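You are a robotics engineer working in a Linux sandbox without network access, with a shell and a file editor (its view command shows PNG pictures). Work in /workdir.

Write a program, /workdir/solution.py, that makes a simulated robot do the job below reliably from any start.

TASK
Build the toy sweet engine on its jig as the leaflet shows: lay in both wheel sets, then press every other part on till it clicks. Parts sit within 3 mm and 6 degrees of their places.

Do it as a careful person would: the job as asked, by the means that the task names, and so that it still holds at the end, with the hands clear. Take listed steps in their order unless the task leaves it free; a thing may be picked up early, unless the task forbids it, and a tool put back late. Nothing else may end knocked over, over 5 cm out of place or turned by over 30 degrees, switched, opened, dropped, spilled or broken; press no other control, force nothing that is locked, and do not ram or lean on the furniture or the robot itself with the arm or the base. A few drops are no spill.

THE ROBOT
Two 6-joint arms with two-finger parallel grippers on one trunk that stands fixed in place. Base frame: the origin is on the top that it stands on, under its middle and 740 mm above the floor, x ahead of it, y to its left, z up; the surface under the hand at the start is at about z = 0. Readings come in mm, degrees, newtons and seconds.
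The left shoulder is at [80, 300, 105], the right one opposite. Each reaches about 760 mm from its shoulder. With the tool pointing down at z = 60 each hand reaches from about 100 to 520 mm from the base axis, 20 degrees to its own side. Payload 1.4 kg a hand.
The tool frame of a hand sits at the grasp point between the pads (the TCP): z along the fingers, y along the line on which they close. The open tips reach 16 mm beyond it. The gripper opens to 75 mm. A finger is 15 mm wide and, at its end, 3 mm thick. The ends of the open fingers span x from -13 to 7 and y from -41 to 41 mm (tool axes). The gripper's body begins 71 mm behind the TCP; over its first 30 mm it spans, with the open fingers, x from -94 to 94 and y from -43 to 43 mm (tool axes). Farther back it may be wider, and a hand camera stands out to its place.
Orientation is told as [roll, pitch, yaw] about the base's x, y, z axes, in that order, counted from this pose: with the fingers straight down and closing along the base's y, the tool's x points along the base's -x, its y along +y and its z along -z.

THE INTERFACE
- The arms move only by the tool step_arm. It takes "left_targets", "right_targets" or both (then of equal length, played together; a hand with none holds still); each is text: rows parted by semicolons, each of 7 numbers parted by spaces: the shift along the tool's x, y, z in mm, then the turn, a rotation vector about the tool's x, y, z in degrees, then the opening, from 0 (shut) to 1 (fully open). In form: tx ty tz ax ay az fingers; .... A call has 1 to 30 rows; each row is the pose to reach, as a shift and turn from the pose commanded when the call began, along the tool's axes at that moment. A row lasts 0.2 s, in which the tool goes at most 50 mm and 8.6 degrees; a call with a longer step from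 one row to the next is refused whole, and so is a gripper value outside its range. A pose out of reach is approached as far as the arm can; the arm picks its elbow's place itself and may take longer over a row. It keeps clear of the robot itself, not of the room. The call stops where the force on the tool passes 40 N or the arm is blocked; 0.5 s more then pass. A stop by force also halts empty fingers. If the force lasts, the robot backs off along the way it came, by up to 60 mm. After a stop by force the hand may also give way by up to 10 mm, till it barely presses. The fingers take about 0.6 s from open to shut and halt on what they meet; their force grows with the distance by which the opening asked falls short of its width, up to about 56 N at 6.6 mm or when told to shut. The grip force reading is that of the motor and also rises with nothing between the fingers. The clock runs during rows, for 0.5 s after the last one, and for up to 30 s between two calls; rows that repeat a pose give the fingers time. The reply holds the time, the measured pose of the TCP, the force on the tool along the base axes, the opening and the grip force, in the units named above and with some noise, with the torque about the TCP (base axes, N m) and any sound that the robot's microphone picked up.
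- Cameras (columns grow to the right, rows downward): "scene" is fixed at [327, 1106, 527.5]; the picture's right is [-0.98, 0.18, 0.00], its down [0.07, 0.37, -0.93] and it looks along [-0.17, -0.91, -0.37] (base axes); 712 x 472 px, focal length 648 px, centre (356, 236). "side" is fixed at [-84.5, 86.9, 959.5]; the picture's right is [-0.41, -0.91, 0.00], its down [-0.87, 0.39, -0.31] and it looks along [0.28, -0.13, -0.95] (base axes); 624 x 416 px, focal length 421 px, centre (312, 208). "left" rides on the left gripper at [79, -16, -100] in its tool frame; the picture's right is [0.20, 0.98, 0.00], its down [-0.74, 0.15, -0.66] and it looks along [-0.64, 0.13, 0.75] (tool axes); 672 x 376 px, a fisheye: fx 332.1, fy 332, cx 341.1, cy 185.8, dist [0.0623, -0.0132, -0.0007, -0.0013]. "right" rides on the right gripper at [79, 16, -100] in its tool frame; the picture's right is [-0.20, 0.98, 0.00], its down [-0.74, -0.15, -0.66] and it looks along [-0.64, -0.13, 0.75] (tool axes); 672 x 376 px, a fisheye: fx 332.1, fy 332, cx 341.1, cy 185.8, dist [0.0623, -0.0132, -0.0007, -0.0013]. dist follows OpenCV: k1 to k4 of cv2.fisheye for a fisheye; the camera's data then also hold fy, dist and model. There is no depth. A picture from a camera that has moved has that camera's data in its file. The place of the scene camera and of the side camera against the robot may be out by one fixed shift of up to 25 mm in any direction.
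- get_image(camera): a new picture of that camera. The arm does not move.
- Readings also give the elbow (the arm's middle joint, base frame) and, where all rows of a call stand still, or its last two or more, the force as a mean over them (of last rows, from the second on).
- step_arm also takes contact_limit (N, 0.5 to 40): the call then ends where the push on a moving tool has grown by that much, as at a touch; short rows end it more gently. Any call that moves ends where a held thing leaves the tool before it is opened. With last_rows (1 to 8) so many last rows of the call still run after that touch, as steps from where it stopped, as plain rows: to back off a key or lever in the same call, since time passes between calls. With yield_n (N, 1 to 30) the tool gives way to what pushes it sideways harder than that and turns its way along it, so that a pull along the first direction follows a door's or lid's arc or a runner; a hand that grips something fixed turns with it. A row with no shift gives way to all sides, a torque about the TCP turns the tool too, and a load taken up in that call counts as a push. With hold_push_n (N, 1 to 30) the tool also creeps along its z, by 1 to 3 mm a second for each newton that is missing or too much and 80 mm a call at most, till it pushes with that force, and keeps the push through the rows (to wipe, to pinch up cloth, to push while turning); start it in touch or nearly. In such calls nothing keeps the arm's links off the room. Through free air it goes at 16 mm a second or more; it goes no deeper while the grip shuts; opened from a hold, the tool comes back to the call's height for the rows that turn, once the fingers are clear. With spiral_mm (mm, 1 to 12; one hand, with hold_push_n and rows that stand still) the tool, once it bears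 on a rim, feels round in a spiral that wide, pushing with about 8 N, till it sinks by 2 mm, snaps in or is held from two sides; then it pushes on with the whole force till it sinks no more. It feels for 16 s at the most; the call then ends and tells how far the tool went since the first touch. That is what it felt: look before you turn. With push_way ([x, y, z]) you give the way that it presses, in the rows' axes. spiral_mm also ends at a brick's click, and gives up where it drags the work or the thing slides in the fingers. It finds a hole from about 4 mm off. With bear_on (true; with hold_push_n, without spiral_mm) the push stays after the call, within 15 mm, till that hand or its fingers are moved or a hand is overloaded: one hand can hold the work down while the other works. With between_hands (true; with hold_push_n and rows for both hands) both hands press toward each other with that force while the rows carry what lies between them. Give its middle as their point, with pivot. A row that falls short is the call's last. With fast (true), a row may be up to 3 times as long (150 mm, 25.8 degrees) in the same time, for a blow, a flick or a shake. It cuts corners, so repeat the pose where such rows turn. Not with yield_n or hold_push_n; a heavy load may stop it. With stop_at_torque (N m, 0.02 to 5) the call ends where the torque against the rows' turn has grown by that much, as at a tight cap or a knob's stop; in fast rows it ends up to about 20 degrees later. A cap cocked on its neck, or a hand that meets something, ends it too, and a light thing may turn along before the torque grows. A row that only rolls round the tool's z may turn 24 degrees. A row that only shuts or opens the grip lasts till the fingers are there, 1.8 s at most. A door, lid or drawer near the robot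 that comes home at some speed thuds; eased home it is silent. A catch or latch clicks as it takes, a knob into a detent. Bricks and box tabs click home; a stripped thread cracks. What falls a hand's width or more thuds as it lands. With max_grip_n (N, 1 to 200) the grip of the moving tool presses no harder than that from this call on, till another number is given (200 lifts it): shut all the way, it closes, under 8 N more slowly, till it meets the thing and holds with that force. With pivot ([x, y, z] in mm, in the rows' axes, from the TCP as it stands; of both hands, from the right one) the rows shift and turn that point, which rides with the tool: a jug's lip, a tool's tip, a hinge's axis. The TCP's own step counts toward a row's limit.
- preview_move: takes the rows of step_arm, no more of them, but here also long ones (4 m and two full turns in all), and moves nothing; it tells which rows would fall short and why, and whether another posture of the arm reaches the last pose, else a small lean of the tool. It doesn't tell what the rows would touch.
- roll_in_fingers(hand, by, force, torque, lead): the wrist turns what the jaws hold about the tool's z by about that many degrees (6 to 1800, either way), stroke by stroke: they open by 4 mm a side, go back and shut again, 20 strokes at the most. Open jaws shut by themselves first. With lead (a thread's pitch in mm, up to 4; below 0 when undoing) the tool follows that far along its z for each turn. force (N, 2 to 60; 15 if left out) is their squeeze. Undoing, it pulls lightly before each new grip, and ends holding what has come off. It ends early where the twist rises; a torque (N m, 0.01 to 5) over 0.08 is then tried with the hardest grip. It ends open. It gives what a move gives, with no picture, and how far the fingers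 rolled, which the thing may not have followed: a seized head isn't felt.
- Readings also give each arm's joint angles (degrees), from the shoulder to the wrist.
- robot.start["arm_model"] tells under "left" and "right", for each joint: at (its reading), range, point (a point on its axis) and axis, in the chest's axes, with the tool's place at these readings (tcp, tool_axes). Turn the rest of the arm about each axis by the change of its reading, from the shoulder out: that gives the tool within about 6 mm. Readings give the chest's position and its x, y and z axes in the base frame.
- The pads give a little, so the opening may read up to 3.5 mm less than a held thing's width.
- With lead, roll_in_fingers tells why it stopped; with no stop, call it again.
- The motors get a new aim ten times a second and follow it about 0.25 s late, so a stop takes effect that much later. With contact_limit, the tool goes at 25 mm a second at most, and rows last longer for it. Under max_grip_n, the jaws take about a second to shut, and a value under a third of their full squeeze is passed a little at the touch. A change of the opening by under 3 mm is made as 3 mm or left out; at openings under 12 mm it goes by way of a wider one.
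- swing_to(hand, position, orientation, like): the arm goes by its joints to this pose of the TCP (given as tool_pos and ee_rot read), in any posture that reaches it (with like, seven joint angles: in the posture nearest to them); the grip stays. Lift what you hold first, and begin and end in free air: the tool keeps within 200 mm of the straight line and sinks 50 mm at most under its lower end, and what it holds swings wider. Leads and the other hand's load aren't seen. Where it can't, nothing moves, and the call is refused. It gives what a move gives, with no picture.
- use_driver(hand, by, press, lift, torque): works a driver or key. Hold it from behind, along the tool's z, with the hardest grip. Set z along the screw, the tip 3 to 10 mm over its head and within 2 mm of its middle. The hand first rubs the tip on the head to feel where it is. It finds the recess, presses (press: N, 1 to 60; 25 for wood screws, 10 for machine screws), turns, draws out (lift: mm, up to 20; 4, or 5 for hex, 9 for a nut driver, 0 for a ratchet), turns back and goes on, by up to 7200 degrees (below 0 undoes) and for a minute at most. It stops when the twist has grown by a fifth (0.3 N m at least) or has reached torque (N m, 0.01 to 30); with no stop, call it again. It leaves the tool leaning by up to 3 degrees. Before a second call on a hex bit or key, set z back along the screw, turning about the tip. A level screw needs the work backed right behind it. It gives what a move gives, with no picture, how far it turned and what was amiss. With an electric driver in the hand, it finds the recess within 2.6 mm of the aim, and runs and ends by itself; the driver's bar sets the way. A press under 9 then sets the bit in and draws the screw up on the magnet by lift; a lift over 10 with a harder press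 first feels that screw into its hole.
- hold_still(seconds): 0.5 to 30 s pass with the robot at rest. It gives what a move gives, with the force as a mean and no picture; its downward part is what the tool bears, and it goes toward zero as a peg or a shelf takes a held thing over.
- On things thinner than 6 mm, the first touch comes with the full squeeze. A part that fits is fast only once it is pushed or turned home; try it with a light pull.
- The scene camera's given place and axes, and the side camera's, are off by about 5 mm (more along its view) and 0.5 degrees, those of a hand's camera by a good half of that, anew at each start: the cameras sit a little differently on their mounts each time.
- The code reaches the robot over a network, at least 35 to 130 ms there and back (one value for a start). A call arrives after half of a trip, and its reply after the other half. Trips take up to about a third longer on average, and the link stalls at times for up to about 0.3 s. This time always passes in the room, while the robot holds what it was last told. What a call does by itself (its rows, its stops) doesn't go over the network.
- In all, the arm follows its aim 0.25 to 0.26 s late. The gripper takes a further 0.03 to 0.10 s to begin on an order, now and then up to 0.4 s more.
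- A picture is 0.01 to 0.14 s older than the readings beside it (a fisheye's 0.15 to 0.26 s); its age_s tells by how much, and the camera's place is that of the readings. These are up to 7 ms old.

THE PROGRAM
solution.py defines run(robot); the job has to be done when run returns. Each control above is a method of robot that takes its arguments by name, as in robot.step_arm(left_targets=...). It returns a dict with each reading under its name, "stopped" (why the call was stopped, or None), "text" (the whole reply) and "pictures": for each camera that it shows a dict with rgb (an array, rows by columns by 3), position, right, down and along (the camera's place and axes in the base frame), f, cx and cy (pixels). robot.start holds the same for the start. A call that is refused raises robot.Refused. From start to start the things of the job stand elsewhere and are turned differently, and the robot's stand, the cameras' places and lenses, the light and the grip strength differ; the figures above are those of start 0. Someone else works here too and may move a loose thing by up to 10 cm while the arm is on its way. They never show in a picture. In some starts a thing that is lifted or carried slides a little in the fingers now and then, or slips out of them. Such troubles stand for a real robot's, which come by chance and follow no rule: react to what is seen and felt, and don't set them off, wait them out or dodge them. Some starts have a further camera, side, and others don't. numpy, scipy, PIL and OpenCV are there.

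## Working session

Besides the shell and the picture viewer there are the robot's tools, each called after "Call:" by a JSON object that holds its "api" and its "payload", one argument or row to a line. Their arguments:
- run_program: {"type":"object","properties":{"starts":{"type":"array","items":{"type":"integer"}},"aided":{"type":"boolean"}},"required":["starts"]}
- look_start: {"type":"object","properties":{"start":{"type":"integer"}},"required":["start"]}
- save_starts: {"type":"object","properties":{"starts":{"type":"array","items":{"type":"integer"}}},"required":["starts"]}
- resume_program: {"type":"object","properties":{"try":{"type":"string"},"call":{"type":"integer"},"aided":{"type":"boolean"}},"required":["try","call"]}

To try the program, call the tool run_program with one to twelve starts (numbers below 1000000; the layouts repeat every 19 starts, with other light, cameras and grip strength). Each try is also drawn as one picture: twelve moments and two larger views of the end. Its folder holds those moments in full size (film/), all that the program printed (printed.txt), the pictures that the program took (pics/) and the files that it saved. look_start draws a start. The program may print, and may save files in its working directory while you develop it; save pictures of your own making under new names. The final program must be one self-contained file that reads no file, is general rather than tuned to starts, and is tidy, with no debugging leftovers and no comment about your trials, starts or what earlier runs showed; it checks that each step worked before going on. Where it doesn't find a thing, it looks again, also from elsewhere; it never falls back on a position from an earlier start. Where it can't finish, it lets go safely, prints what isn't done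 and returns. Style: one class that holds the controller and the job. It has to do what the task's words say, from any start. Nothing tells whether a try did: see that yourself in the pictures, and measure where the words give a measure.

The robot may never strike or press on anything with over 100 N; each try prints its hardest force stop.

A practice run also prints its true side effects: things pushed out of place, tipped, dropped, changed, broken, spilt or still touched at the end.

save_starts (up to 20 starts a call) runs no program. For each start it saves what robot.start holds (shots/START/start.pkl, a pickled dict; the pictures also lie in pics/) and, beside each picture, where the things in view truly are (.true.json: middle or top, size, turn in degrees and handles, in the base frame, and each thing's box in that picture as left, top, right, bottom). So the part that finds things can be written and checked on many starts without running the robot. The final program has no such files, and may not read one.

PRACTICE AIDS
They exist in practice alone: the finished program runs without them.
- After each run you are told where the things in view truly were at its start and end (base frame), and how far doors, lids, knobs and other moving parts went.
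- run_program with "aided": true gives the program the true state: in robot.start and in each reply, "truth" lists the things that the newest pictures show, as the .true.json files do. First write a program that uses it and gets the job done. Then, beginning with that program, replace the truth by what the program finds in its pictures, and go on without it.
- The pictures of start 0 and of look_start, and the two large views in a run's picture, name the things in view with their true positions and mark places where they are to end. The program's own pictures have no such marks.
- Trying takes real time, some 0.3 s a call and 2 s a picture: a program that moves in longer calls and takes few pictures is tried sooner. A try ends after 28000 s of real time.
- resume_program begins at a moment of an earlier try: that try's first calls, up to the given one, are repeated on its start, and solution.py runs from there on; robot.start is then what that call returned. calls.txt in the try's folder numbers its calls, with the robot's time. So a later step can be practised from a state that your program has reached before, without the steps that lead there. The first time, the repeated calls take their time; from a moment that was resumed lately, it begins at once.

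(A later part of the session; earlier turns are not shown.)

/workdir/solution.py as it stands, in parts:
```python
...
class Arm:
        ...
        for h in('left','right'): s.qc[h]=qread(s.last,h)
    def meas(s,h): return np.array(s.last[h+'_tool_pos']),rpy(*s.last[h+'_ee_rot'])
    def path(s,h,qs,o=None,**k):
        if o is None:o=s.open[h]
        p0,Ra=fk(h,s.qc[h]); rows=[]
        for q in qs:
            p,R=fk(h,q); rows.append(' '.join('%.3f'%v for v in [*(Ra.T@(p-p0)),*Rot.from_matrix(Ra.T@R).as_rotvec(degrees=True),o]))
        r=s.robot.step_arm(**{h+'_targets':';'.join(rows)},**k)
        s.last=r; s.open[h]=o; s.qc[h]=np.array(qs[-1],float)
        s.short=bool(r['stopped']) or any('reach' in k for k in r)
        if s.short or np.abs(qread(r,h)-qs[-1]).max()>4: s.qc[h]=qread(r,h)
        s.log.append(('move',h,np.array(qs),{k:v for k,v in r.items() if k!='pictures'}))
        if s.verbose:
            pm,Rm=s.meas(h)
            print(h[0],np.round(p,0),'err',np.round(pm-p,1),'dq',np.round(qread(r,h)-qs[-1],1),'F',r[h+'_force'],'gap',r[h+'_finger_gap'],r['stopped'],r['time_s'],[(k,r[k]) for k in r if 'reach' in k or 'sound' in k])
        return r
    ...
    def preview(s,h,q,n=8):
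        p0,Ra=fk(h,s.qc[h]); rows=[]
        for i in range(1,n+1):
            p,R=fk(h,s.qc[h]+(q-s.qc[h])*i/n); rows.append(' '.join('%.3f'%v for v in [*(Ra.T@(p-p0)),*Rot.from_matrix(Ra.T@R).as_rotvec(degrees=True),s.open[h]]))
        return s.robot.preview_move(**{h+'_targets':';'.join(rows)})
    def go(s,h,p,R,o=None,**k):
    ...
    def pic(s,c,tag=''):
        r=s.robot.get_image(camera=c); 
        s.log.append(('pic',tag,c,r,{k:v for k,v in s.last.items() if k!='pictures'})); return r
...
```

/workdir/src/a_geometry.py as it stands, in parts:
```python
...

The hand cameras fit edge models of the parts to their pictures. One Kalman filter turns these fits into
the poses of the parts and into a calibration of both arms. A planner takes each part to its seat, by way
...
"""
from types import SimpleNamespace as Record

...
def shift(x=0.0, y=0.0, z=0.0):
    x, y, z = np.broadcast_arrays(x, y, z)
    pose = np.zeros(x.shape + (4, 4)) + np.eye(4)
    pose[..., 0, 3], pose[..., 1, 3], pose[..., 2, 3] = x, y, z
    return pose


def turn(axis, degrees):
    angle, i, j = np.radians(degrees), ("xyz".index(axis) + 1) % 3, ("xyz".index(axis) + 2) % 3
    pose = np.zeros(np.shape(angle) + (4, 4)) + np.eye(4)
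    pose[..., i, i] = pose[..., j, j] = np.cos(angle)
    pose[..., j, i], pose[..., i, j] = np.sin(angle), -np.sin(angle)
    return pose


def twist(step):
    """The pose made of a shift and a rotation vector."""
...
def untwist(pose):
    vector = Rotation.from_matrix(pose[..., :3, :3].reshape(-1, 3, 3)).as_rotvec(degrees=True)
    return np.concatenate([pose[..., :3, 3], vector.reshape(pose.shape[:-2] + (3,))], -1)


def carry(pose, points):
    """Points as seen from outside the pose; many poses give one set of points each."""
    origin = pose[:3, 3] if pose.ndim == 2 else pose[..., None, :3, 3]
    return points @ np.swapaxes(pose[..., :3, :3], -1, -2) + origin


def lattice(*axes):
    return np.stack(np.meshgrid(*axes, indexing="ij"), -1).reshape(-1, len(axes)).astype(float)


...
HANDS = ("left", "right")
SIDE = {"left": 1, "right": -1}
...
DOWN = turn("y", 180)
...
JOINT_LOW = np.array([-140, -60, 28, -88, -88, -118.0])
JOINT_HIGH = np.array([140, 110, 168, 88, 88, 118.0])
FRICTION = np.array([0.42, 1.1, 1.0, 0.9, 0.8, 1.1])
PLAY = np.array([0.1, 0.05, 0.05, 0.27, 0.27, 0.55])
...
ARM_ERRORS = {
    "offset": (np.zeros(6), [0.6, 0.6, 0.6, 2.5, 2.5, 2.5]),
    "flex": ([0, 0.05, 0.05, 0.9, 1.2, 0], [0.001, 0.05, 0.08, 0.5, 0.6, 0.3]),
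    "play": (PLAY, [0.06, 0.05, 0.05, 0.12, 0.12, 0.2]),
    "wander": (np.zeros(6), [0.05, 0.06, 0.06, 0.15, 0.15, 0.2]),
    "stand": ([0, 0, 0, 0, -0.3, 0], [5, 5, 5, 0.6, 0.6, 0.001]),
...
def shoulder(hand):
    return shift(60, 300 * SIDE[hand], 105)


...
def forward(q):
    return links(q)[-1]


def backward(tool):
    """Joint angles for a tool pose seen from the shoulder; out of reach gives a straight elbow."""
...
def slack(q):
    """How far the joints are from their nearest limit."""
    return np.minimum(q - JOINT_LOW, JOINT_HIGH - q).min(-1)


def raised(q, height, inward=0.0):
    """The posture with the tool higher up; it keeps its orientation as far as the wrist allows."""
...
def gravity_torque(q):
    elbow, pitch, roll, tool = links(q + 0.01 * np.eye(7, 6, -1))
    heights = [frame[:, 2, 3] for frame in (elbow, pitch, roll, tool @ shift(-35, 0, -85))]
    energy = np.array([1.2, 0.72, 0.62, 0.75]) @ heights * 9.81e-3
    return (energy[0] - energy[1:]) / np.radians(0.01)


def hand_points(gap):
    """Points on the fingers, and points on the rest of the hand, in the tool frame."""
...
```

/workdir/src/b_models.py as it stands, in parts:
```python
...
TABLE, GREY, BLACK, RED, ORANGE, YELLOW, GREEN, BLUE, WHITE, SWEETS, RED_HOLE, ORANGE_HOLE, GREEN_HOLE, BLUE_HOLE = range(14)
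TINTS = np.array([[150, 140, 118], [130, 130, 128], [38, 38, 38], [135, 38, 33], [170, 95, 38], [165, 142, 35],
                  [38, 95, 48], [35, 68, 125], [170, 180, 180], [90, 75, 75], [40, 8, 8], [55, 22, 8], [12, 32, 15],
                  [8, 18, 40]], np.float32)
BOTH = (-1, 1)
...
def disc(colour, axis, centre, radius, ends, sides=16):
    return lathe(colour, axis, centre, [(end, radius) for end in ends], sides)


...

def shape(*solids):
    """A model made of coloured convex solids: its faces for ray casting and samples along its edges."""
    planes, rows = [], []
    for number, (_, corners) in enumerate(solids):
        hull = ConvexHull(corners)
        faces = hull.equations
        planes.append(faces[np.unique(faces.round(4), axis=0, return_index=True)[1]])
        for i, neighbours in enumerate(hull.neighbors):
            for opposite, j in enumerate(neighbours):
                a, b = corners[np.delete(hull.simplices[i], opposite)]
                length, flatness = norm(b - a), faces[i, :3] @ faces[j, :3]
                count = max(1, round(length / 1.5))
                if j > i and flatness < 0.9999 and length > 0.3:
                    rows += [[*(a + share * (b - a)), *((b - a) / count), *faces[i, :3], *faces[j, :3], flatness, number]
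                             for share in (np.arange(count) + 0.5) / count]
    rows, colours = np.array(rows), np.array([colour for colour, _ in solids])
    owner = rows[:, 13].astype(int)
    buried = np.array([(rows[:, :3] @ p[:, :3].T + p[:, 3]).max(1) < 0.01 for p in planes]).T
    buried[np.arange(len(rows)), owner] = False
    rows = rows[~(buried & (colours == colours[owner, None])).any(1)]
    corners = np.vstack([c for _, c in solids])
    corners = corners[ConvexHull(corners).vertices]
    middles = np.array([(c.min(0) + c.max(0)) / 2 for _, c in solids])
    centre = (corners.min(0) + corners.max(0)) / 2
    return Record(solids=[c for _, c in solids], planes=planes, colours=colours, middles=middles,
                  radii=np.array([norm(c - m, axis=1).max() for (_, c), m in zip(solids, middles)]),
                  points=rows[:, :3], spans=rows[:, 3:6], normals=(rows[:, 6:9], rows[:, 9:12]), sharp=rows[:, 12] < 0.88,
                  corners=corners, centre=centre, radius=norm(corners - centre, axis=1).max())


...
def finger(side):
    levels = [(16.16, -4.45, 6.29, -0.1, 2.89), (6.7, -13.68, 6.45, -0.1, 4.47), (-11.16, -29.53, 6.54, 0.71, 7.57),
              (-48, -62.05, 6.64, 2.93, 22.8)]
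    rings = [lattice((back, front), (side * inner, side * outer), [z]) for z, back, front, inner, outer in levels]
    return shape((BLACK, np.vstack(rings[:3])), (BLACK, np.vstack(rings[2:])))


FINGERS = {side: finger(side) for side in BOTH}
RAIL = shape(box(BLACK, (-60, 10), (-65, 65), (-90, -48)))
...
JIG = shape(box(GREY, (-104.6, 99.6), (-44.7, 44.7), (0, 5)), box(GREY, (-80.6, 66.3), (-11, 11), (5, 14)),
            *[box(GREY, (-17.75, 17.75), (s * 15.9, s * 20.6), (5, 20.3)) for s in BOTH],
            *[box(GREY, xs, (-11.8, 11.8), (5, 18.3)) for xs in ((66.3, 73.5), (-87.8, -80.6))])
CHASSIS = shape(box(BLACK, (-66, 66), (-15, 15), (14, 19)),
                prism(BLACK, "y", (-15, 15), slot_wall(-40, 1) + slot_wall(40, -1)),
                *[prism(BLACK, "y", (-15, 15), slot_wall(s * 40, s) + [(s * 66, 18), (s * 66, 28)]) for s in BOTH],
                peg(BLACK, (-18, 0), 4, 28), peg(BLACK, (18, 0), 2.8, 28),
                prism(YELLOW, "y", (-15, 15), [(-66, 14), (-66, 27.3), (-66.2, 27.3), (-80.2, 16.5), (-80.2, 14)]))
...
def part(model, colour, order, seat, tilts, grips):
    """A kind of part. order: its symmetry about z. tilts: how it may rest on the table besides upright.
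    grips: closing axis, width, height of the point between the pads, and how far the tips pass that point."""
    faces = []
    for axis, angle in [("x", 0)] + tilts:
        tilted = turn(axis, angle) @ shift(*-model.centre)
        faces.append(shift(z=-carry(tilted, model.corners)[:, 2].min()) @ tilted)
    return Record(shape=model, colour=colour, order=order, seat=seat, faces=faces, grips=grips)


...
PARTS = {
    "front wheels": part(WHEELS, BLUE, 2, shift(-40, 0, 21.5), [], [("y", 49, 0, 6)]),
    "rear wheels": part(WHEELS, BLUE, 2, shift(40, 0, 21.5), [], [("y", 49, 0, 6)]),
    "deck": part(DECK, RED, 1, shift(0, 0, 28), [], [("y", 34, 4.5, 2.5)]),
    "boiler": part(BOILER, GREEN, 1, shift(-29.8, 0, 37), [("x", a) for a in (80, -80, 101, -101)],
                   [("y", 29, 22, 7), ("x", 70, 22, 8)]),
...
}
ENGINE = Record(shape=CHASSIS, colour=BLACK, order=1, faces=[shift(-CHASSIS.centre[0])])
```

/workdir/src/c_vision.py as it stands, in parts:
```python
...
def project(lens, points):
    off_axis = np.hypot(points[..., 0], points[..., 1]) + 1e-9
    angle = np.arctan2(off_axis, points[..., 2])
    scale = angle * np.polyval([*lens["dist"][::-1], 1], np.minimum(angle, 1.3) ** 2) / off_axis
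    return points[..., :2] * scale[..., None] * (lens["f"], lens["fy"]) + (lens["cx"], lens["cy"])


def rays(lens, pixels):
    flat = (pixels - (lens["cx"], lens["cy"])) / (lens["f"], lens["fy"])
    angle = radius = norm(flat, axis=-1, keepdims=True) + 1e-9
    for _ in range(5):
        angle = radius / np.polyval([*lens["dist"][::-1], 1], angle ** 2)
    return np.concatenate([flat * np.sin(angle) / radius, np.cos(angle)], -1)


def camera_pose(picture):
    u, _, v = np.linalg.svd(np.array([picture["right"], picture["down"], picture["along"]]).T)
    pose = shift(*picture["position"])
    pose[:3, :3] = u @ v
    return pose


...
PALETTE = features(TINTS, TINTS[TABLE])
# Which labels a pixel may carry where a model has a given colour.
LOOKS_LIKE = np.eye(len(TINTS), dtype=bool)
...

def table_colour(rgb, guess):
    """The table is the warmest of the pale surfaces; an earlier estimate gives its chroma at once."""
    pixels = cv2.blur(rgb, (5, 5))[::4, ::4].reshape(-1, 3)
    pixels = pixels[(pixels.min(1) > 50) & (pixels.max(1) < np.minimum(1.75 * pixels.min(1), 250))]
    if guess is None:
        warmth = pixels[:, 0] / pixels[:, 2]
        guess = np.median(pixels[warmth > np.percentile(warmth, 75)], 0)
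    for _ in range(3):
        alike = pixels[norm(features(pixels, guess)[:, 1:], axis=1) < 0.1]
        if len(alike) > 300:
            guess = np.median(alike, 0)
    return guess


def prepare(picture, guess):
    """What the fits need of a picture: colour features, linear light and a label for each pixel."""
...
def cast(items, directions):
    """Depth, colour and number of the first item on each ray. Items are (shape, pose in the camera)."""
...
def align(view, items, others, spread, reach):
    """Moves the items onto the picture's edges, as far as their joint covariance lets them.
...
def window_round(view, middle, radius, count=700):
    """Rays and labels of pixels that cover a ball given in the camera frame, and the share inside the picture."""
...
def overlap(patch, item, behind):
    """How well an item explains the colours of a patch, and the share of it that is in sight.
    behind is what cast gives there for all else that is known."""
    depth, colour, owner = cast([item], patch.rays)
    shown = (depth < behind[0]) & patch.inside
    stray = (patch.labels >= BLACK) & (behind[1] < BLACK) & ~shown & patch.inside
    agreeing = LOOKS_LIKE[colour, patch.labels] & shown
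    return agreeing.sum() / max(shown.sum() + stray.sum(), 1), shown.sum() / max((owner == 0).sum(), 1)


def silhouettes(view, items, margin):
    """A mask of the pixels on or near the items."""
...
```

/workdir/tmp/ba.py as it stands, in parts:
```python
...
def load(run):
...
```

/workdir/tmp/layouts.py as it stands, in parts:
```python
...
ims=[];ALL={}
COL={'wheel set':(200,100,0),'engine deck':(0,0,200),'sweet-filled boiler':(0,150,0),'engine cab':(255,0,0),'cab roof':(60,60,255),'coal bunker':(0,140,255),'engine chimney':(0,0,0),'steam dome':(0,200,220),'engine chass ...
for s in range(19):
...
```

View /workdir/tmp/a.png

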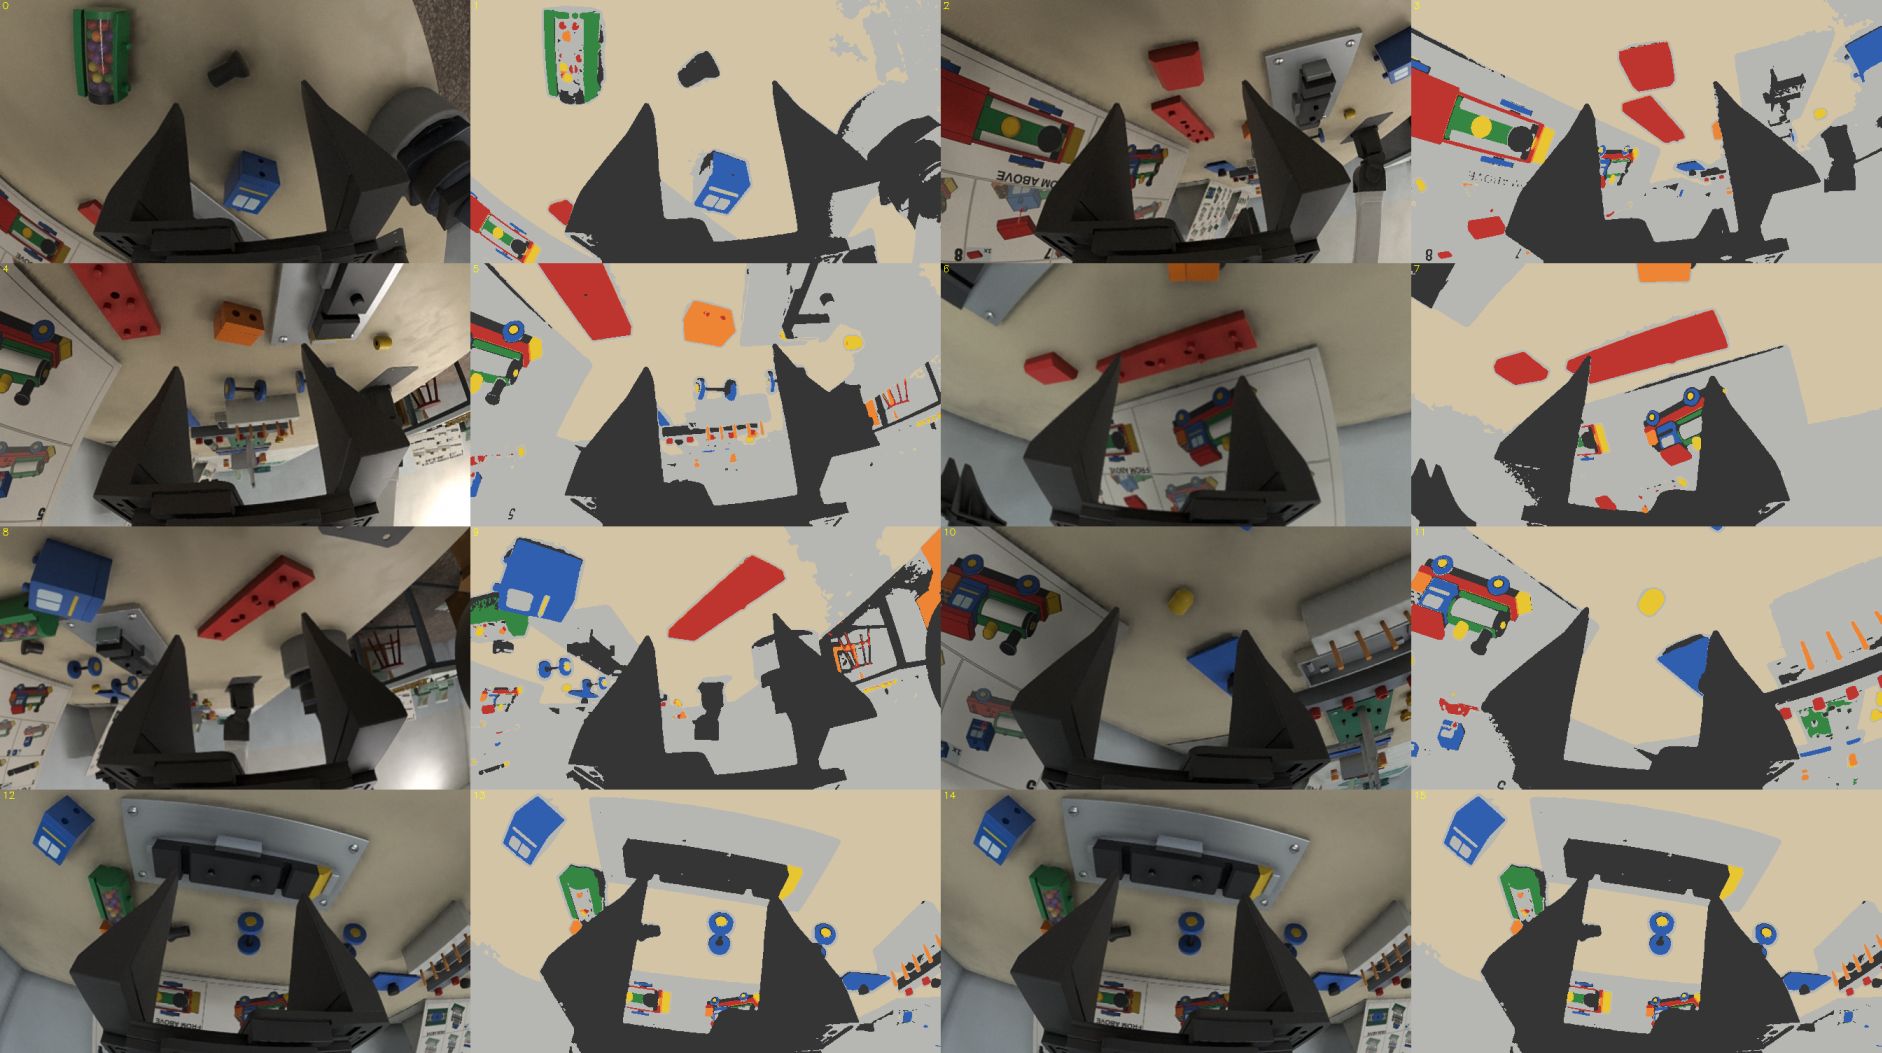

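```bash
cd /workdir/src && python3 - <<'E'
s=open('b_models.py').read()
s=s.replace('''    return shape((BLACK, np.vstack(rings[:3])), (BLACK, np.vstack(rings[2:])))
''','''    return shape((BLACK, np.vstack(rings[:3])), (BLACK, np.vstack(rings[2:])), lowest=-44)
''').replace("def shape(*solids):","def shape(*solids, lowest=-np.inf):").replace("rows = rows[~(buried & (colours == colours[owner, None])).any(1)]","rows = rows[~(buried & (colours == colours[owner, None])).any(1) & (rows[:, 2] > lowest)]")
s=s.replace('''ENGINE = Record(shape=CHASSIS, colour=BLACK, order=1, faces=[shift(-CHASSIS.centre[0])])
''','''KINDS = {"chassis": part(shape(*zip([*JIG.colours, *CHASSIS.colours], JIG.solids + CHASSIS.solids)), YELLOW, 1, None, [], []), **PARTS}
SHAPES = {"chassis": CHASSIS, "jig": JIG, **{name: kind.shape for name, kind in PARTS.items()}}
''')
s=s.replace('''    return Record(shape=model, colour=colour, order=order, seat=seat, faces=faces, grips=grips)
''','''    coloured = np.vstack([corners for corners, own in zip(model.solids, model.colours) if own == colour])
    key = (coloured.min(0) + coloured.max(0)) / 2
    return Record(shape=model, colour=colour, key=key, key_radius=norm(coloured - key, axis=1).max(), order=order,
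                  seat=seat, faces=faces, grips=grips)
''')
open('b_models.py','w').write(s)
s=open('c_vision.py').read()
a=s.index("# Which labels a pixel"); b=s.index("def table_colour")
s=s[:a]+'''

def likeness():
    """How well each colour of a model (row) agrees with each label of a pixel (column)."""
    table = np.eye(len(TINTS))
    for colour, labels, credit in ((GREY, [TABLE, BLACK], 0.3), (BLACK, [GREY], 0.6), (WHITE, [GREY, TABLE, BLUE], 1),
                                   (SWEETS, range(GREY, WHITE), 1), (SWEETS, [TABLE], 0.5), (RED_HOLE, [RED, BLACK], 1),
                                   (ORANGE_HOLE, [ORANGE, YELLOW, RED, BLACK], 1), (GREEN_HOLE, [GREEN, BLACK], 1),
                                   (BLUE_HOLE, [BLUE, BLACK], 1), (GREEN, [BLACK], 0.4), (BLUE, [BLACK], 0.4)):
        table[colour, list(labels)] = credit
    return table


LIKENESS = likeness()


'''+s[b:]
s=s.replace("agreeing = LOOKS_LIKE[colour, patch.labels] & shown","agreeing = LIKENESS[colour, patch.labels] * shown")
s+='''def on_level(camera, direction, height):
    """Where a ray of the camera meets a level plane."""
    direction = camera[:3, :3] @ direction
    return camera[:3, 3] + direction * (height - camera[2, 3]) / min(direction[2], -0.01)


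def colour_seeds(view, camera, kind, hidden):
    """Directions of the blobs on the table that have a part's colour and roughly its size."""
    mask = cv2.morphologyEx(((view.labels == kind.colour) & ~hidden).astype(np.uint8), cv2.MORPH_OPEN, np.ones((3, 3)))
    _, _, stats, centroids = cv2.connectedComponentsWithStats(mask)
    coloured = rays(view.lens, np.argwhere(mask[::2, ::2])[:, ::-1] * 2.0)
    height, seeds = carry(kind.faces[0], kind.key)[2], []
    for area, direction in zip(stats[1:, cv2.CC_STAT_AREA], rays(view.lens, centroids[1:])):
        place = on_level(camera, direction, height)
        distance = norm(place - camera[:3, 3])
        angle = kind.key_radius / distance
        filling = area / (np.pi * (angle * view.lens["f"]) ** 2)
        if distance > 600 or not (-30 < place[0] < 580 and abs(place[1]) < 620 and 0.03 < filling < 1.5):
            continue
        for _ in range(4):
            middle = coloured[coloured @ direction > np.cos(1.35 * angle)].sum(0) + 1e-6 * direction
            direction = middle / norm(middle)
        if all(direction @ other < np.cos(0.3 * angle) for other in seeds):
            seeds.append(direction)
    return seeds


def rough_poses(view, camera, kind, direction, others):
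    """The best few resting poses (merit, face, pose) of a part for a blob, judged by colours alone."""
    eye, height = inv(camera), carry(kind.faces[0], kind.key)[2]
    radius = 1.2 * norm(kind.shape.corners - kind.key, axis=1).max()
    patch = window_round(view, carry(eye, on_level(camera, direction, height)), radius, 900)
    behind = cast(others, patch.rays)
    found = []
    for number, face in enumerate(kind.faces):
        key, poses, merits = carry(face, kind.key), [], []
        for yaw in range(0, 360 // (kind.order if abs(face[2, 2]) > 0.99 else 1), 12 if radius > 60 else 20):
            pose = shift(*on_level(camera, direction, key[2])) @ turn("z", yaw) @ shift(*-key) @ face
            depth, colour, _ = cast([(kind.shape, eye @ pose)], patch.rays)
            mine = (colour == kind.colour) & (depth < behind[0]) & patch.inside
            if mine.sum() > 15:
                pose = shift(*on_level(camera, direction, key[2]) - on_level(camera, patch.rays[mine].mean(0), key[2])) @ pose
            poses.append(pose)
            merits.append(overlap(patch, (kind.shape, eye @ pose), behind)[0])
        peaks = (merits >= np.roll(merits, 1)) & (merits >= np.roll(merits, -1))
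        found += [(merits[k], number, poses[k]) for k in np.flatnonzero(peaks)]
    return sorted(found, key=lambda entry: -entry[0])[:6]


'''
open('c_vision.py','w').write(s)
E
cat > d_space.py <<'E'
# ---------------------------------------------------------------- free space and holds

MAP_CORNER, MAP_CELL, MAP_SIZE = np.array([-160.0, -720.0]), 2.0, (420, 720)
VOXEL_LEVELS = np.r_[3, 10:100:10, 100:281:20]
VOXELS = lattice(MAP_CORNER[0] + 5 + 10 * np.arange(MAP_SIZE[0] // 5), MAP_CORNER[1] + 5 + 10 * np.arange(MAP_SIZE[1] // 5), VOXEL_LEVELS)
# The robot's own mast and the feet of its arms, with their heights.
OWN_BODY = [disc(BLACK, "z", (0, 0), 50, (0, 60))[1], disc(BLACK, "z", (0, 0), 32, (0, 900))[1],
            *[disc(BLACK, "z", (60, 300 * s), 55, (0, 160))[1] for s in BOTH],
            *[lattice((15, 105), (200 * s, 400 * s), (0, 22)) for s in BOTH]]
FINGER_MARGINS, BODY_MARGINS = (2, 4, 8, 14), (6, 12, 20, 32)
CROWDING = np.array([1000, 3, 1, 0.3, 0])


def map_cells(points):
    return ((points[..., :2] - MAP_CORNER) / MAP_CELL).astype(int).clip(0, np.array(MAP_SIZE) - 1)


def ceilings(heights, solids):
    """For each margin, the height above which a point keeps that margin from everything on the table."""
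    heights = np.kron(heights, np.ones((5, 5))).astype(np.float32)
    for corners in sorted(solids, key=lambda c: c[:, 2].max()):
        layer = np.zeros_like(heights)
        outline_cells = np.rint(((corners[:, 1::-1] - MAP_CORNER[::-1]) / MAP_CELL - 0.5) * 16).astype(np.int32)
        cv2.fillConvexPoly(layer, cv2.convexHull(outline_cells), float(corners[:, 2].max()), shift=4)
        heights = np.maximum(heights, layer)
    heights[heights <= 0] = -100
    grown, reached = {}, 0
    for margin in sorted(FINGER_MARGINS + BODY_MARGINS):
        size = 2 * round((margin - reached) / MAP_CELL) + 1
        heights, reached = cv2.dilate(heights, cv2.getStructuringElement(cv2.MORPH_ELLIPSE, (size, size))), margin
        grown[margin] = heights + margin
    return grown


def crowding(space, poses, points, margins):
    """What it costs to have these points of the hand so near to other things."""
    costs = []
    for start in range(0, len(poses), 4000):
        placed = carry(poses[start:start + 4000], points)
        cells = map_cells(placed)
        cells = cells[..., 0] * MAP_SIZE[1] + cells[..., 1]
        costs.append(CROWDING[sum((placed[..., 2] > space[margin].take(cells)).all(1) for margin in margins)])
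    return np.concatenate(costs) if costs else np.zeros(0)


def holds_of(kind):
    """All ways to hold a part: the tool's pose in the part's frame, the width held and the opening for it."""
    holds = []
    for rank, (axis, width, height, depth) in enumerate(kind.grips):
        for yaw in (0, 180) if axis == "y" else (90, 270):
            for tilt in range(-180, 180, 5):
                pose = shift(z=height) @ turn("z", yaw) @ turn("y", tilt) @ DOWN @ shift(-1, 0, depth - 16)
                holds.append(Record(pose=pose, width=width, gap=min(width + 16, 75), rank=rank))
    return holds


def tilt_of(tool):
    return np.degrees(np.arccos(np.clip(-tool[..., 2, 2], -1, 1)))


def setting_down(kind, face, hold):
    """The part's pose when a hold leaves it on a face, how far it then leans, and the cost of being so near the table."""
    tool = face @ hold.pose
    if abs(tool[2, 1]) > 0.05 or tilt_of(tool) > 62:
        return None
    fingers, body = hand_points(hold.gap)
    for lean in (0, 4, 8, 12):
        pose = tool @ turn("y", lean * np.sign(-tool[2, 0])) @ inv(hold.pose)
        pose = shift(*-carry(pose, kind.shape.centre)[:2], -carry(pose, kind.shape.corners)[:, 2].min()) @ pose
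        room = carry(pose @ hold.pose, body)[:, 2].min()
        if room > 8 and carry(pose @ hold.pose, fingers)[:, 2].min() > 1.2:
            return Record(pose=pose, lean=lean, cost=0.15 * lean + 0.1 * max(0, 18 - room) + 0.01 * tilt_of(tool))
    return None


def symmetries(kind, pose):
    """Turns of a part that change nothing about how it stands."""
    return turn("z", np.arange(0, 360, 360 // kind.order) if abs(pose[2, 2]) > 0.95 else np.zeros(1))


E
cat > e_belief.py <<'E'
# ---------------------------------------------------------------- the controller

# Spreads of a pose (three shifts, three turns), in the axes of what it rests on.
ANYWHERE = (25, 25, 0.3, 0.3, 0.3, 20)
NUDGED = (3, 3, 0.3, 0.3, 0.3, 6)
IN_THE_JIG = (0.5, 0.7, 0.3, 0.1, 0.1, 0.6)
SEATED = (0.25, 0.25, 0.3, 0.3, 0.2, 0.3)
MODEL_ERROR = np.square([0.12, 0.12, 0.12, 0.15, 0.15, 0.15])
BELIEVED = 0.5


class EngineBuilder:
    """Keeps the estimate of arms and parts, moves the arms and does the job."""

    def __init__(self, robot):
        self.robot = robot
        ends = np.cumsum([36] * len(HANDS) + [6] * len(SHAPES))
        self.block = {name: slice(end - (36 if name in HANDS else 6), end) for name, end in zip([*HANDS, *SHAPES], ends)}
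        means, spreads = (np.concatenate(column) for column in zip(*ARM_ERRORS.values()))
        self.state = np.r_[means, means, np.zeros(6 * len(SHAPES))]
        self.covariance = np.diag(np.r_[spreads, spreads, np.ones(6 * len(SHAPES))] ** 2)
        self.things, self.arms, self.views = {}, {}, []
        self.votes = np.zeros((3, len(VOXELS)), bool)
        for hand in HANDS:
            tool = self.tool_reading(robot.start, hand)
            q = backward(inv(shoulder(hand)) @ tool)
            self.arms[hand] = Record(q=q, aim=q, lag=np.zeros(6), friction=FRICTION.copy(), opening=1.0, table=None,
                                     gap=robot.start[hand + "_finger_gap"],
                                     mount=inv(tool) @ camera_pose(robot.start["pictures"][hand]))

    # ------------------------------------------------------------ where things are

    @staticmethod
    def tool_reading(reply, hand):
        roll, pitch, yaw = reply[hand + "_ee_rot"]
        return shift(*reply[hand + "_tool_pos"]) @ turn("z", yaw) @ turn("y", pitch) @ turn("x", roll) @ DOWN

    def errors(self, hand, state=None):
        values = (self.state if state is None else state)[..., self.block[hand]]
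        return Record(**{name: values[..., 6 * k:6 * k + 6] for k, name in enumerate(ARM_ERRORS)})

    def tool(self, hand, state=None, q=None):
        """The tool's true pose at the present or at given joint readings."""
        arm, error = self.arms[hand], self.errors(hand, state)
        q = arm.q if q is None else q
        true = q + error.offset + error.flex * gravity_torque(q) + error.play * arm.lag + error.wander
        return shoulder(hand) @ twist(error.stand) @ forward(true)

    def camera(self, hand, state=None):
        return self.tool(hand, state) @ self.arms[hand].mount @ twist(self.errors(hand, state).camera)

    def joints_for(self, hand, tool):
        """The joint readings at which the tool truly has a pose; for many poses, without the arm's flex."""
        error = self.errors(hand)
        q = backward(inv(shoulder(hand) @ twist(error.stand)) @ tool) - error.offset
        if tool.ndim == 2:
            q = q - error.play * self.arms[hand].lag - error.wander
            q = q - error.flex * gravity_torque(q)
        return q

    def frame(self, name, state=None):
        """The pose of a thing, a hand, a finger (hand, side) or the table (None)."""
        state = self.state if state is None else state
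        if name is None:
            return np.eye(4)
        if name in HANDS:
            return self.tool(name, state)
        if isinstance(name, tuple):
            return self.tool(name[0], state) @ shift(y=name[1] * self.arms[name[0]].gap / 2)
        thing = self.things[name]
        return self.frame(thing.parent, state) @ thing.anchor @ twist(state[..., self.block[name]]) @ thing.rest

    def place(self, name, parent, local, spread, face=0):
        """Starts the estimate of a thing afresh, at a pose relative to what it rests on."""
        anchor, block = shift(*carry(local, SHAPES[name].centre)), self.block[name]
        self.things[name] = Record(parent=parent, anchor=anchor, rest=inv(anchor) @ local, face=face, merit=BELIEVED, doubts=0)
        self.state[block], self.covariance[block], self.covariance[:, block] = 0, 0, 0
        self.loosen(name, spread)

    def loosen(self, name, spread):
        self.covariance[self.block[name], self.block[name]] += np.diag(np.square(spread))

    def probes(self):
        """The state, followed by copies that each differ a little in one entry."""
        return self.state + 1e-3 * np.eye(len(self.state) + 1, len(self.state), -1)

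    def hand_over(self, name, parent, spread):
        """Lets a thing ride on another parent from now on, keeping what is known of it."""
        probes, block, face = self.probes(), self.block[name], self.things[name].face
        local = inv(self.frame(parent, probes)) @ self.frame(name, probes)
        covariance = self.covariance.copy()
        self.place(name, parent, local[0], spread, face)
        jacobian, thing = np.eye(len(self.state)), self.things[name]
        jacobian[block] = untwist(inv(thing.anchor) @ local[1:] @ inv(thing.rest)).T / 1e-3
        self.covariance = jacobian @ covariance @ jacobian.T
        self.loosen(name, spread)

    def note_joints(self, hand, q, passed=()):
        """Takes in new joint readings: the links trail in their play, and the small errors wander."""
        arm, first = self.arms[hand], self.block[hand].start + 6 * list(ARM_ERRORS).index("wander")
        link = arm.q + PLAY * arm.lag
        for motor in [*passed, q]:
            link = np.clip(link, motor - PLAY, motor + PLAY)
        lag, kept, block = (link - q) / PLAY, np.exp(-np.abs(q - arm.q) / 6), slice(first, first + 6)
        self.state[block] *= kept
        self.covariance[block] *= kept[:, None]
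        self.covariance[:, block] *= kept
        fresh = np.square(ARM_ERRORS["wander"][1]) * (1 - kept ** 2) + (0.15 * PLAY * (lag - arm.lag)) ** 2
        self.covariance[block, block] += np.diag(fresh)
        arm.q, arm.lag = q, lag

    # ------------------------------------------------------------ seeing

    def sight(self, hand, names):
        """Things as (shape, pose in the hand's camera), and how their poses change with the state."""
        probes = self.probes()
        eye, items, rows = inv(self.camera(hand, probes)), [], []
        for name in names:
            model, poses = FINGERS[name[1]] if isinstance(name, tuple) else SHAPES[name], eye @ self.frame(name, probes)
            items.append((model, poses[0]))
            centred = poses @ shift(*model.centre)
            rows.append(untwist(inv(centred[0]) @ centred[1:]).T / 1e-3)
        return items, np.vstack(rows)

    def scenery(self, hand, without=()):
        """All that is known, as items in the hand's camera."""
        eye = inv(self.camera(hand))
        items = [(SHAPES[name], eye @ self.frame(name)) for name, thing in self.things.items()
                 if name not in without and not thing.doubts]
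        items += [(FINGERS[side], eye @ self.frame((hand, side))) for side in BOTH if (hand, side) not in without]
        return items + [(RAIL, eye @ self.tool(hand))]

    def fit(self, view, names, reach=None, without=()):
        """Fits things to a picture without believing it yet."""
        items, jacobian = self.sight(view.hand, names)
        spread = jacobian @ self.covariance @ jacobian.T + np.diag(np.tile(MODEL_ERROR, len(names)))
        if reach is None:
            sizes = np.sqrt(np.diag(spread)).reshape(-1, 2, 3).max(2)
            reach = max(2.5 * view.lens["f"] * (size[0] + np.radians(size[1]) * model.radius) / norm(carry(pose, model.centre))
                        for size, (model, pose) in zip(sizes, items))
        others = self.scenery(view.hand, [*names, *without])
        items, fits = align(view, items, others, spread, reach)
        for k, ((model, pose), fit) in enumerate(zip(items, fits)):
            patch = window_round(view, carry(pose, model.centre), 1.15 * model.radius)
            fit.overlap, fit.shown = overlap(patch, items[k], cast(items[:k] + items[k + 1:] + others, patch.rays))
            fit.pose, fit.merit = pose, fit.overlap * np.sqrt(fit.found)
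        return dict(zip(names, fits))

    def absorb(self, hand, fits):
        """The filter's update with fitted poses."""
        prior, noise = self.state.copy(), np.diag(np.tile(MODEL_ERROR, len(fits)))
        information = block_diag(*[fit.information for fit in fits.values()])
        gradient = np.concatenate([fit.gradient for fit in fits.values()])
        for _ in range(3):
            items, jacobian = self.sight(hand, list(fits))
            apart = np.concatenate([untwist(shift(*-model.centre) @ inv(fit.pose) @ pose @ shift(*model.centre))
                                    for fit, (model, pose) in zip(fits.values(), items)]) + jacobian @ (prior - self.state)
            spread = jacobian @ self.covariance @ jacobian.T + noise
            gain = self.covariance @ jacobian.T @ inv(np.eye(len(noise)) + information @ spread)
            self.state = prior + gain @ (gradient - information @ apart)
        self.covariance -= gain @ information @ jacobian @ self.covariance
        self.covariance = (self.covariance + self.covariance.T) / 2

    def track(self, view):
        """Updates the known things in view; gives the fits of all that were tried."""
        eye, names = inv(self.camera(view.hand)), []
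        for name in self.things:
            middle = carry(eye @ self.frame(name), SHAPES[name].centre)
            distance = norm(middle)
            margin = view.lens["f"] * SHAPES[name].radius / distance * 0.6
            if distance < 520 and middle[2] > 0 and np.all(np.abs(project(view.lens, middle) - view.size / 2) < view.size / 2 + margin):
                names.append(name)
        if not names:
            return {}
        fits = self.fit(view, names)
        good = [name for name, fit in fits.items() if fit.merit > 0.4 and fit.length > 8]
        if good:
            self.absorb(view.hand, fits if len(good) == len(names) else self.fit(view, good))
        for name, fit in fits.items():
            thing = self.things[name]
            if fit.shown > 0.55 and fit.length > 12:
                thing.doubts = 0 if name in good else thing.doubts + 1
                thing.merit += 0.5 * (fit.merit - thing.merit)
        return fits

    def guess(self, name, face, pose):
        """Assumes a thing at a pose on the table; the chassis brings its jig along."""
        self.place(name, None, pose, ANYWHERE, face)
        if name == "chassis":
            self.place("jig", "chassis", np.eye(4), IN_THE_JIG)
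        return [name, "jig"] if name == "chassis" else [name]

    def spot(self, view, name, tracked, around=None):
        """Searches a picture for a thing, and believes a find that fits better than the present estimate."""
        kind, camera, own = KINDS[name], self.camera(view.hand), [name, "jig"] if name == "chassis" else [name]
        others = self.scenery(view.hand, own)
        hidden = silhouettes(view, [item for item in others if item[0] is not JIG], 3)
        saved, best = (self.state, self.covariance, self.things), None
        for direction in colour_seeds(view, camera, kind, hidden):
            if around is not None and norm(on_level(camera, direction, 10)[:2] - around[:2]) > 150:
                continue
            candidates = rough_poses(view, camera, kind, direction, others)
            for rough, face, pose in candidates:
                if rough < max(0.35, 0.75 * candidates[0][0]):
                    break
                self.state, self.covariance, self.things = (copy.copy(entry) for entry in saved)
                fits = self.fit(view, self.guess(name, face, pose), 14 if kind.shape.radius > 50 else 8)
                merit = np.mean([fit.merit for fit in fits.values()])
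                if fits[name].shown > 0.6 and merit > BELIEVED and (best is None or merit > best.merit):
                    best = Record(merit=merit, face=face, pose=pose, fits=fits)
        self.state, self.covariance, self.things = saved
        if best is None:
            return
        old = self.things.get(name)
        if old is not None:
            fit = tracked.get(name)
            if best.merit < (fit.merit if fit is not None and fit.shown > 0.55 else old.merit * (old.doubts == 0)) + 0.04:
                return
        if old is None or old.parent is not None or not self.recognise(view, name, best):
            self.guess(name, best.face, best.pose)
            self.absorb(view.hand, best.fits)
        self.things[name].merit, self.things[name].doubts = best.merit, 0

    def recognise(self, view, name, find):
        """Takes a find as a sighting of the unmoved thing if the present uncertainty allows that."""
        (item,), jacobian = self.sight(view.hand, [name])
        spread = jacobian @ self.covariance @ jacobian.T + np.diag([1.0, 1, 1, 9, 9, 9])
        centre = shift(*SHAPES[name].centre)
        for symmetry in symmetries(KINDS[name], self.frame(name)):
            apart = untwist(inv(item[1] @ symmetry @ centre) @ find.fits[name].pose @ centre)
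            if find.face == self.things[name].face and apart @ inv(spread) @ apart < 20:
                self.things[name].rest = self.things[name].rest @ symmetry
                self.absorb(view.hand, find.fits)
                return True
        return False

    def look(self, hand, wanted=(), around=None, fingers=False):
        """Takes a picture with a hand's camera, follows the known things and searches for the wanted ones."""
        arm, picture = self.arms[hand], self.robot.get_image(camera=hand)["pictures"][hand]
        self.note_joints(hand, backward(inv(shoulder(hand)) @ camera_pose(picture) @ inv(arm.mount)))
        view = prepare(picture, arm.table)
        view.hand, arm.table = hand, view.table
        if fingers:
            self.absorb(hand, self.fit(view, [(hand, side) for side in BOTH]))
        view.fits = self.track(view)
        for name in wanted:
            self.spot(view, name, view.fits, around)
        return view

    def carve(self, view):
        """Space through which the bare table shows is free; other unexplained pixels speak for an obstacle."""
        points = carry(inv(self.camera(view.hand)), VOXELS)
        rows = np.flatnonzero(points[:, 2] > 20)
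        pixels = np.rint(project(view.lens, points[rows])).astype(int)
        inside = (pixels >= 0).all(1) & (pixels < view.size).all(1)
        rows, (u, v) = rows[inside], pixels[inside].T
        scenery, size = self.scenery(view.hand), 5 * view.lens["f"] / norm(points[rows], axis=1)
        own, known = silhouettes(view, scenery[-3:], 12), silhouettes(view, scenery[:-3], 6)
        bare = (view.labels == TABLE) & ~own
        depth = [cv2.distanceTransform(mask.astype(np.uint8), cv2.DIST_L2, 3)[v, u] for mask in (bare, bare | known, bare | known | own)]
        self.votes[:, rows] |= [depth[0] > size, (depth[1] > size) & ~own[v, u], depth[2] < size]

    def free_space(self, without=()):
        """The ceilings over all that stands on the table, but for the named and the held things."""
        free, explained, blocked = self.votes.reshape(3, MAP_SIZE[0] // 5, MAP_SIZE[1] // 5, -1)
        free = free | (explained & ~blocked)
        heights = np.where(free.any(2), VOXEL_LEVELS[free.argmax(2)] - 3, VOXEL_LEVELS[-1]).astype(np.float32)
        x, y = np.moveaxis(VOXELS.reshape(*free.shape, 3)[:, :, 0, :2], -1, 0)
        heights[(x < 90) | ((x < 150) & (np.abs(np.abs(y) - 300) < 130)) | (np.hypot(x, y) < 125)] = 0
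        solids = [carry(self.frame(name), corners) for name, thing in self.things.items()
                  if name not in without and thing.parent not in HANDS for corners in SHAPES[name].solids]
        return ceilings(heights, OWN_BODY + solids)

E
cat > f_motion.py <<'E'
    # ------------------------------------------------------------ moving

    def rows(self, hand, aims):
        """Rows that take the commanded pose through joint postures."""
        arm = self.arms[hand]
        steps = untwist(inv(forward(arm.aim)) @ forward(np.array(aims)))
        return ";".join(" ".join(f"{value:.3f}" for value in (*step, arm.opening)) for step in steps)

    @staticmethod
    def subdivide(start, postures, length, angle):
        """Postures along straight lines in joint space, no farther apart than given."""
        path = []
        for q in postures:
            step = untwist(inv(forward(start)) @ forward(start + (q - start) * 0.05)) * 20
            count = int(max(norm(step[:3]) / length, norm(step[3:]) / angle)) + 1
            path += list(start + (q - start) * (np.arange(count)[:, None] + 1) / count)
            start = q
        return path

    def send(self, hand, aims, loaded=False, **options):
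        """Commands postures, one row each. Unless the hand is loaded, the readings then correct the
        estimate of the joints' friction and of where the command stands."""
        arm, aims = self.arms[hand], self.subdivide(self.arms[hand].aim, aims, 36, 7)
        while True:
            batch, aims = aims[:30], aims[30:]
            reply = self.robot.step_arm(**{hand + "_targets": self.rows(hand, batch)}, **options)
            q, passed = backward(inv(shoulder(hand)) @ self.tool_reading(reply, hand)), [arm.q]
            reply["cut"] = bool(reply["stopped"]) or any("reach" in key for key in reply)
            for aim in batch:
                passed.append(np.clip(passed[-1], aim - arm.friction, aim + arm.friction))
            if reply["cut"] or "hold_push_n" in options:
                arm.aim, passed = q, []
            elif loaded:
                arm.aim, passed = batch[-1], []
            else:
                moved, surplus = passed[-1] - arm.q, q - passed[-1]
                arm.aim = batch[-1] + surplus - 0.5 * np.clip(surplus, -0.4, 0.4)
                arm.friction = np.clip(arm.friction - 0.1 * (np.abs(moved) > 2) * np.sign(moved) * np.clip(surplus, -0.4, 0.4),
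                                       0.4 * FRICTION, 2 * FRICTION)
                passed = [p + surplus for p in passed[1:] if np.abs(moved).max() > 2]
            arm.gap = reply[hand + "_finger_gap"]
            self.note_joints(hand, q, passed)
            if reply["cut"] or not aims:
                return reply

    def glide(self, hand, postures, speed=30, **options):
        """Moves through postures at so many mm a row, commanding each joint ahead by its friction."""
        arm = self.arms[hand]
        path = np.array(self.subdivide(arm.q, postures, speed, speed / 5))
        lead, aims = np.clip((arm.aim - arm.q) / arm.friction, -1, 1), []
        for q, step in zip(path, np.diff(path, axis=0, prepend=[arm.q])):
            lead = np.clip(lead + step / 0.12, -1, 1)
            aims.append(q + arm.friction * lead)
        return self.send(hand, aims + aims[-1:], **options)

    def set_gap(self, hand, gap, **options):
        self.arms[hand].opening = float(np.clip(gap / 75, 0, 1))
        return self.send(hand, [self.arms[hand].aim] * 2, loaded=True, **options)

    def allowed(self, hand, postures):
        """Whether the robot would follow these postures; it knows its own body best."""
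        path = self.subdivide(self.arms[hand].aim, postures, 50, 12)
        path = [path[k] for k in np.unique(np.linspace(0, len(path) - 1, 28).round().astype(int))]
        try:
            return "fall short" not in self.robot.preview_move(**{hand + "_targets": self.rows(hand, path)})["text"]
        except self.robot.Refused:
            return False

    def held(self, hand):
        return [name for name, thing in self.things.items() if thing.parent == hand]

    def travel(self, hand, goal, space=None, then=()):
        """Goes to a posture over everything on the table; the postures to follow must be allowed too."""
        arm, error = self.arms[hand], self.errors(hand)
        space, stand = space or self.free_space(), shoulder(hand) @ twist(error.stand)
        points = np.vstack([*hand_points(max(arm.gap, 75 * arm.opening)),
                            *[carry(inv(self.tool(hand)) @ self.frame(name), SHAPES[name].points[::25]) for name in self.held(hand)]])
        ends, routes = np.array([arm.q, goal]), []
        heights = (stand @ forward(ends))[:, 2, 3]
        for level, inward in [(level, inward) for level in (0, 70, 100, 135, 175, 230) for inward in (0, 70)]:
            vias = raised(ends, np.maximum(level - heights, 0), inward * (norm(forward(ends)[:, :2, 3], axis=1) > 270))
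            route = [*vias.clip(JOINT_LOW + 1, JOINT_HIGH - 1), goal]
            poses = stand @ forward(np.array(self.subdivide(arm.q, route, 12, 4)) + error.offset)
            hazard = crowding(space, poses, points, BODY_MARGINS) + 1000 * (carry(poses, points)[..., 2].min(1) < 5)
            away = np.min([norm(poses[:, :2, 3] - poses[k, :2, 3], axis=1) for k in (0, -1)], 0) > 12
            routes.append((np.where(away, hazard, np.minimum(hazard, 3)).sum() + 0.12 * len(poses), route))
        for cost, route in sorted(routes, key=lambda entry: entry[0])[:3]:
            if cost < 1000 and self.allowed(hand, [*route, *then]):
                return not self.glide(hand, route)["cut"]
        return False

    def park(self, hand):
        posture = np.array([25 * SIDE[hand], -25, 85, 85, 0, 0.0])
        if np.abs(self.arms[hand].q - posture).max() > 6 and not self.travel(hand, posture):
            self.glide(hand, [raised(self.arms[hand].q, np.array(120.0), 40).clip(JOINT_LOW + 1, JOINT_HIGH - 1), posture], 20)

    def settle(self, hand, target, weights, tolerance, tries=6):
        """Brings the tool to target(), error weighted in the table's axes, with short pulses on as few joints as will do."""
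        arm, boost = self.arms[hand], np.zeros(6)
        for attempt in range(tries + 1):
            tool, goal = self.tool(hand), target()
            level = shift(*goal[:3, 3])
            error = untwist(inv(level) @ goal @ inv(tool) @ level) * weights
            if norm(error) < tolerance or attempt == tries:
                break
            jacobian = np.array([untwist(inv(level) @ self.tool(hand, q=arm.q + step) @ inv(tool) @ level)
                                 for step in 0.01 * np.eye(6)]).T / 0.01 * np.array(weights)[:, None]
            scatter = (norm(jacobian, axis=0) * PULSE_SCATTER) ** 2
            options = []
            for chosen in lattice(*[(0, 1)] * 6)[1:]:
                step = np.linalg.solve((jacobian * chosen).T @ (jacobian * chosen) + 0.01 * np.eye(6), (jacobian * chosen).T @ error)
                options.append((norm(error - jacobian @ step) ** 2 + scatter @ chosen, step))
            step = min(options, key=lambda entry: entry[0])[1]
            way, before = np.sign(step) * (np.abs(step) > 0.01), arm.q
            step = step + self.errors(hand).play * (arm.lag + way) * np.abs(way) * (np.abs(step) > 0.15)
            centre = arm.q + step
            self.send(hand, [centre + way * (arm.friction + boost)] * 2 + [centre])
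            boost = np.where((way != 0) & ((arm.q - before) * way < 0.4 * np.abs(step)), boost + 0.1, 0)
        return norm(error)

E
cat > g_plan.py <<'E'
    # ------------------------------------------------------------ planning

    def pose_costs(self, hand, tools, gap, space):
        """What it costs to have the tool at these poses, by the room for the hand and for the joints."""
        q = self.joints_for(hand, tools)
        room, costs = slack(q), np.full(len(tools), np.inf)
        rows = np.flatnonzero((room > 4) & (norm(forward(q)[:, :2, 3], axis=1) > 140))
        fingers, body = hand_points(gap)
        costs[rows] = (2 * np.exp((4 - room[rows]) / 5) + crowding(space, tools[rows], fingers, FINGER_MARGINS)
                       + crowding(space, tools[rows], body, BODY_MARGINS))
        return np.where(costs < 1000, costs, np.inf)

    def staging_spots(self, radius, space):
        """Places on the table where a part has room, the roomiest first and none close to another."""
        spots = lattice(np.arange(130, 421, 10), np.arange(-520, 361, 10))
        bare = (space[FINGER_MARGINS[0]] < 0).astype(np.uint8)
        room = MAP_CELL * cv2.distanceTransform(bare, cv2.DIST_L2, 3)[tuple(map_cells(spots).T)]
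        chosen = []
        for k in np.argsort(-room):
            if room[k] > radius + 12 and all(norm(spots[k] - spots[j]) > 42 for j in chosen):
                chosen.append(k)
        return spots[chosen], 1.5 * np.exp((radius + 12 - room[chosen]) / 15)

    def plan(self, name, avoid):
        """The first move of the cheapest way to the seat: a hand, a hold, and where that takes the part.

        Each hold is a node; holds are linked by the poses on the table at which one leaves the part and
        another takes it. avoid lists (hand, tool pose) that have not worked."""
        kind, thing, space = PARTS[name], self.things[name], self.free_space([name])
        holds, start = holds_of(kind), self.frame(name)
        faces = sorted({0, thing.face} | ({1} if kind.faces[thing.face][2, 2] < -0.9 else set()))
        rests = {face: [setting_down(kind, kind.faces[face], hold) for hold in holds] for face in faces}

        def costs(hand, poses, hold):
            tools = poses @ hold.pose
            result = self.pose_costs(hand, tools, hold.gap, space)
            for bad in [pose for who, pose in avoid if who == hand]:
                result += 6 * ((norm(tools[:, :3, 3] - bad[:3, 3], axis=1) < 30) & (tools[:, :3, 0] @ bad[:3, 0] > 0.95))
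            return result

        nodes = [(hand, k) for hand in HANDS for k in range(len(holds))]
        starts, seats = start @ symmetries(kind, start), self.frame("chassis") @ kind.seat @ symmetries(kind, np.eye(4))
        taking, finishing = np.full((len(nodes), len(starts)), np.inf), np.full((len(nodes), len(seats)), np.inf)
        for row, (hand, k) in enumerate(nodes):
            rest, tilt = rests[thing.face][k], tilt_of(holds[k].pose)
            if rest and not rest.lean:
                taking[row] = rest.cost + costs(hand, starts, holds[k])
            if tilt < 41:
                finishing[row] = 0.08 * tilt + holds[k].rank + costs(hand, seats, holds[k])
        onward, goals = finishing.min(1), [(None, seats[k]) for k in finishing.argmin(1)]
        if (taking.min(1) + onward).min() > REGRASP_COST:
            spots, crowded = self.staging_spots(kind.shape.radius, space)
            places = (shift(*spots.T)[:, None] @ turn("z", np.arange(0, 360, 15))).reshape(-1, 4, 4)
            stages = {face: np.full((len(nodes), len(places)), np.inf, np.float32) for face in faces}
            for face in faces:
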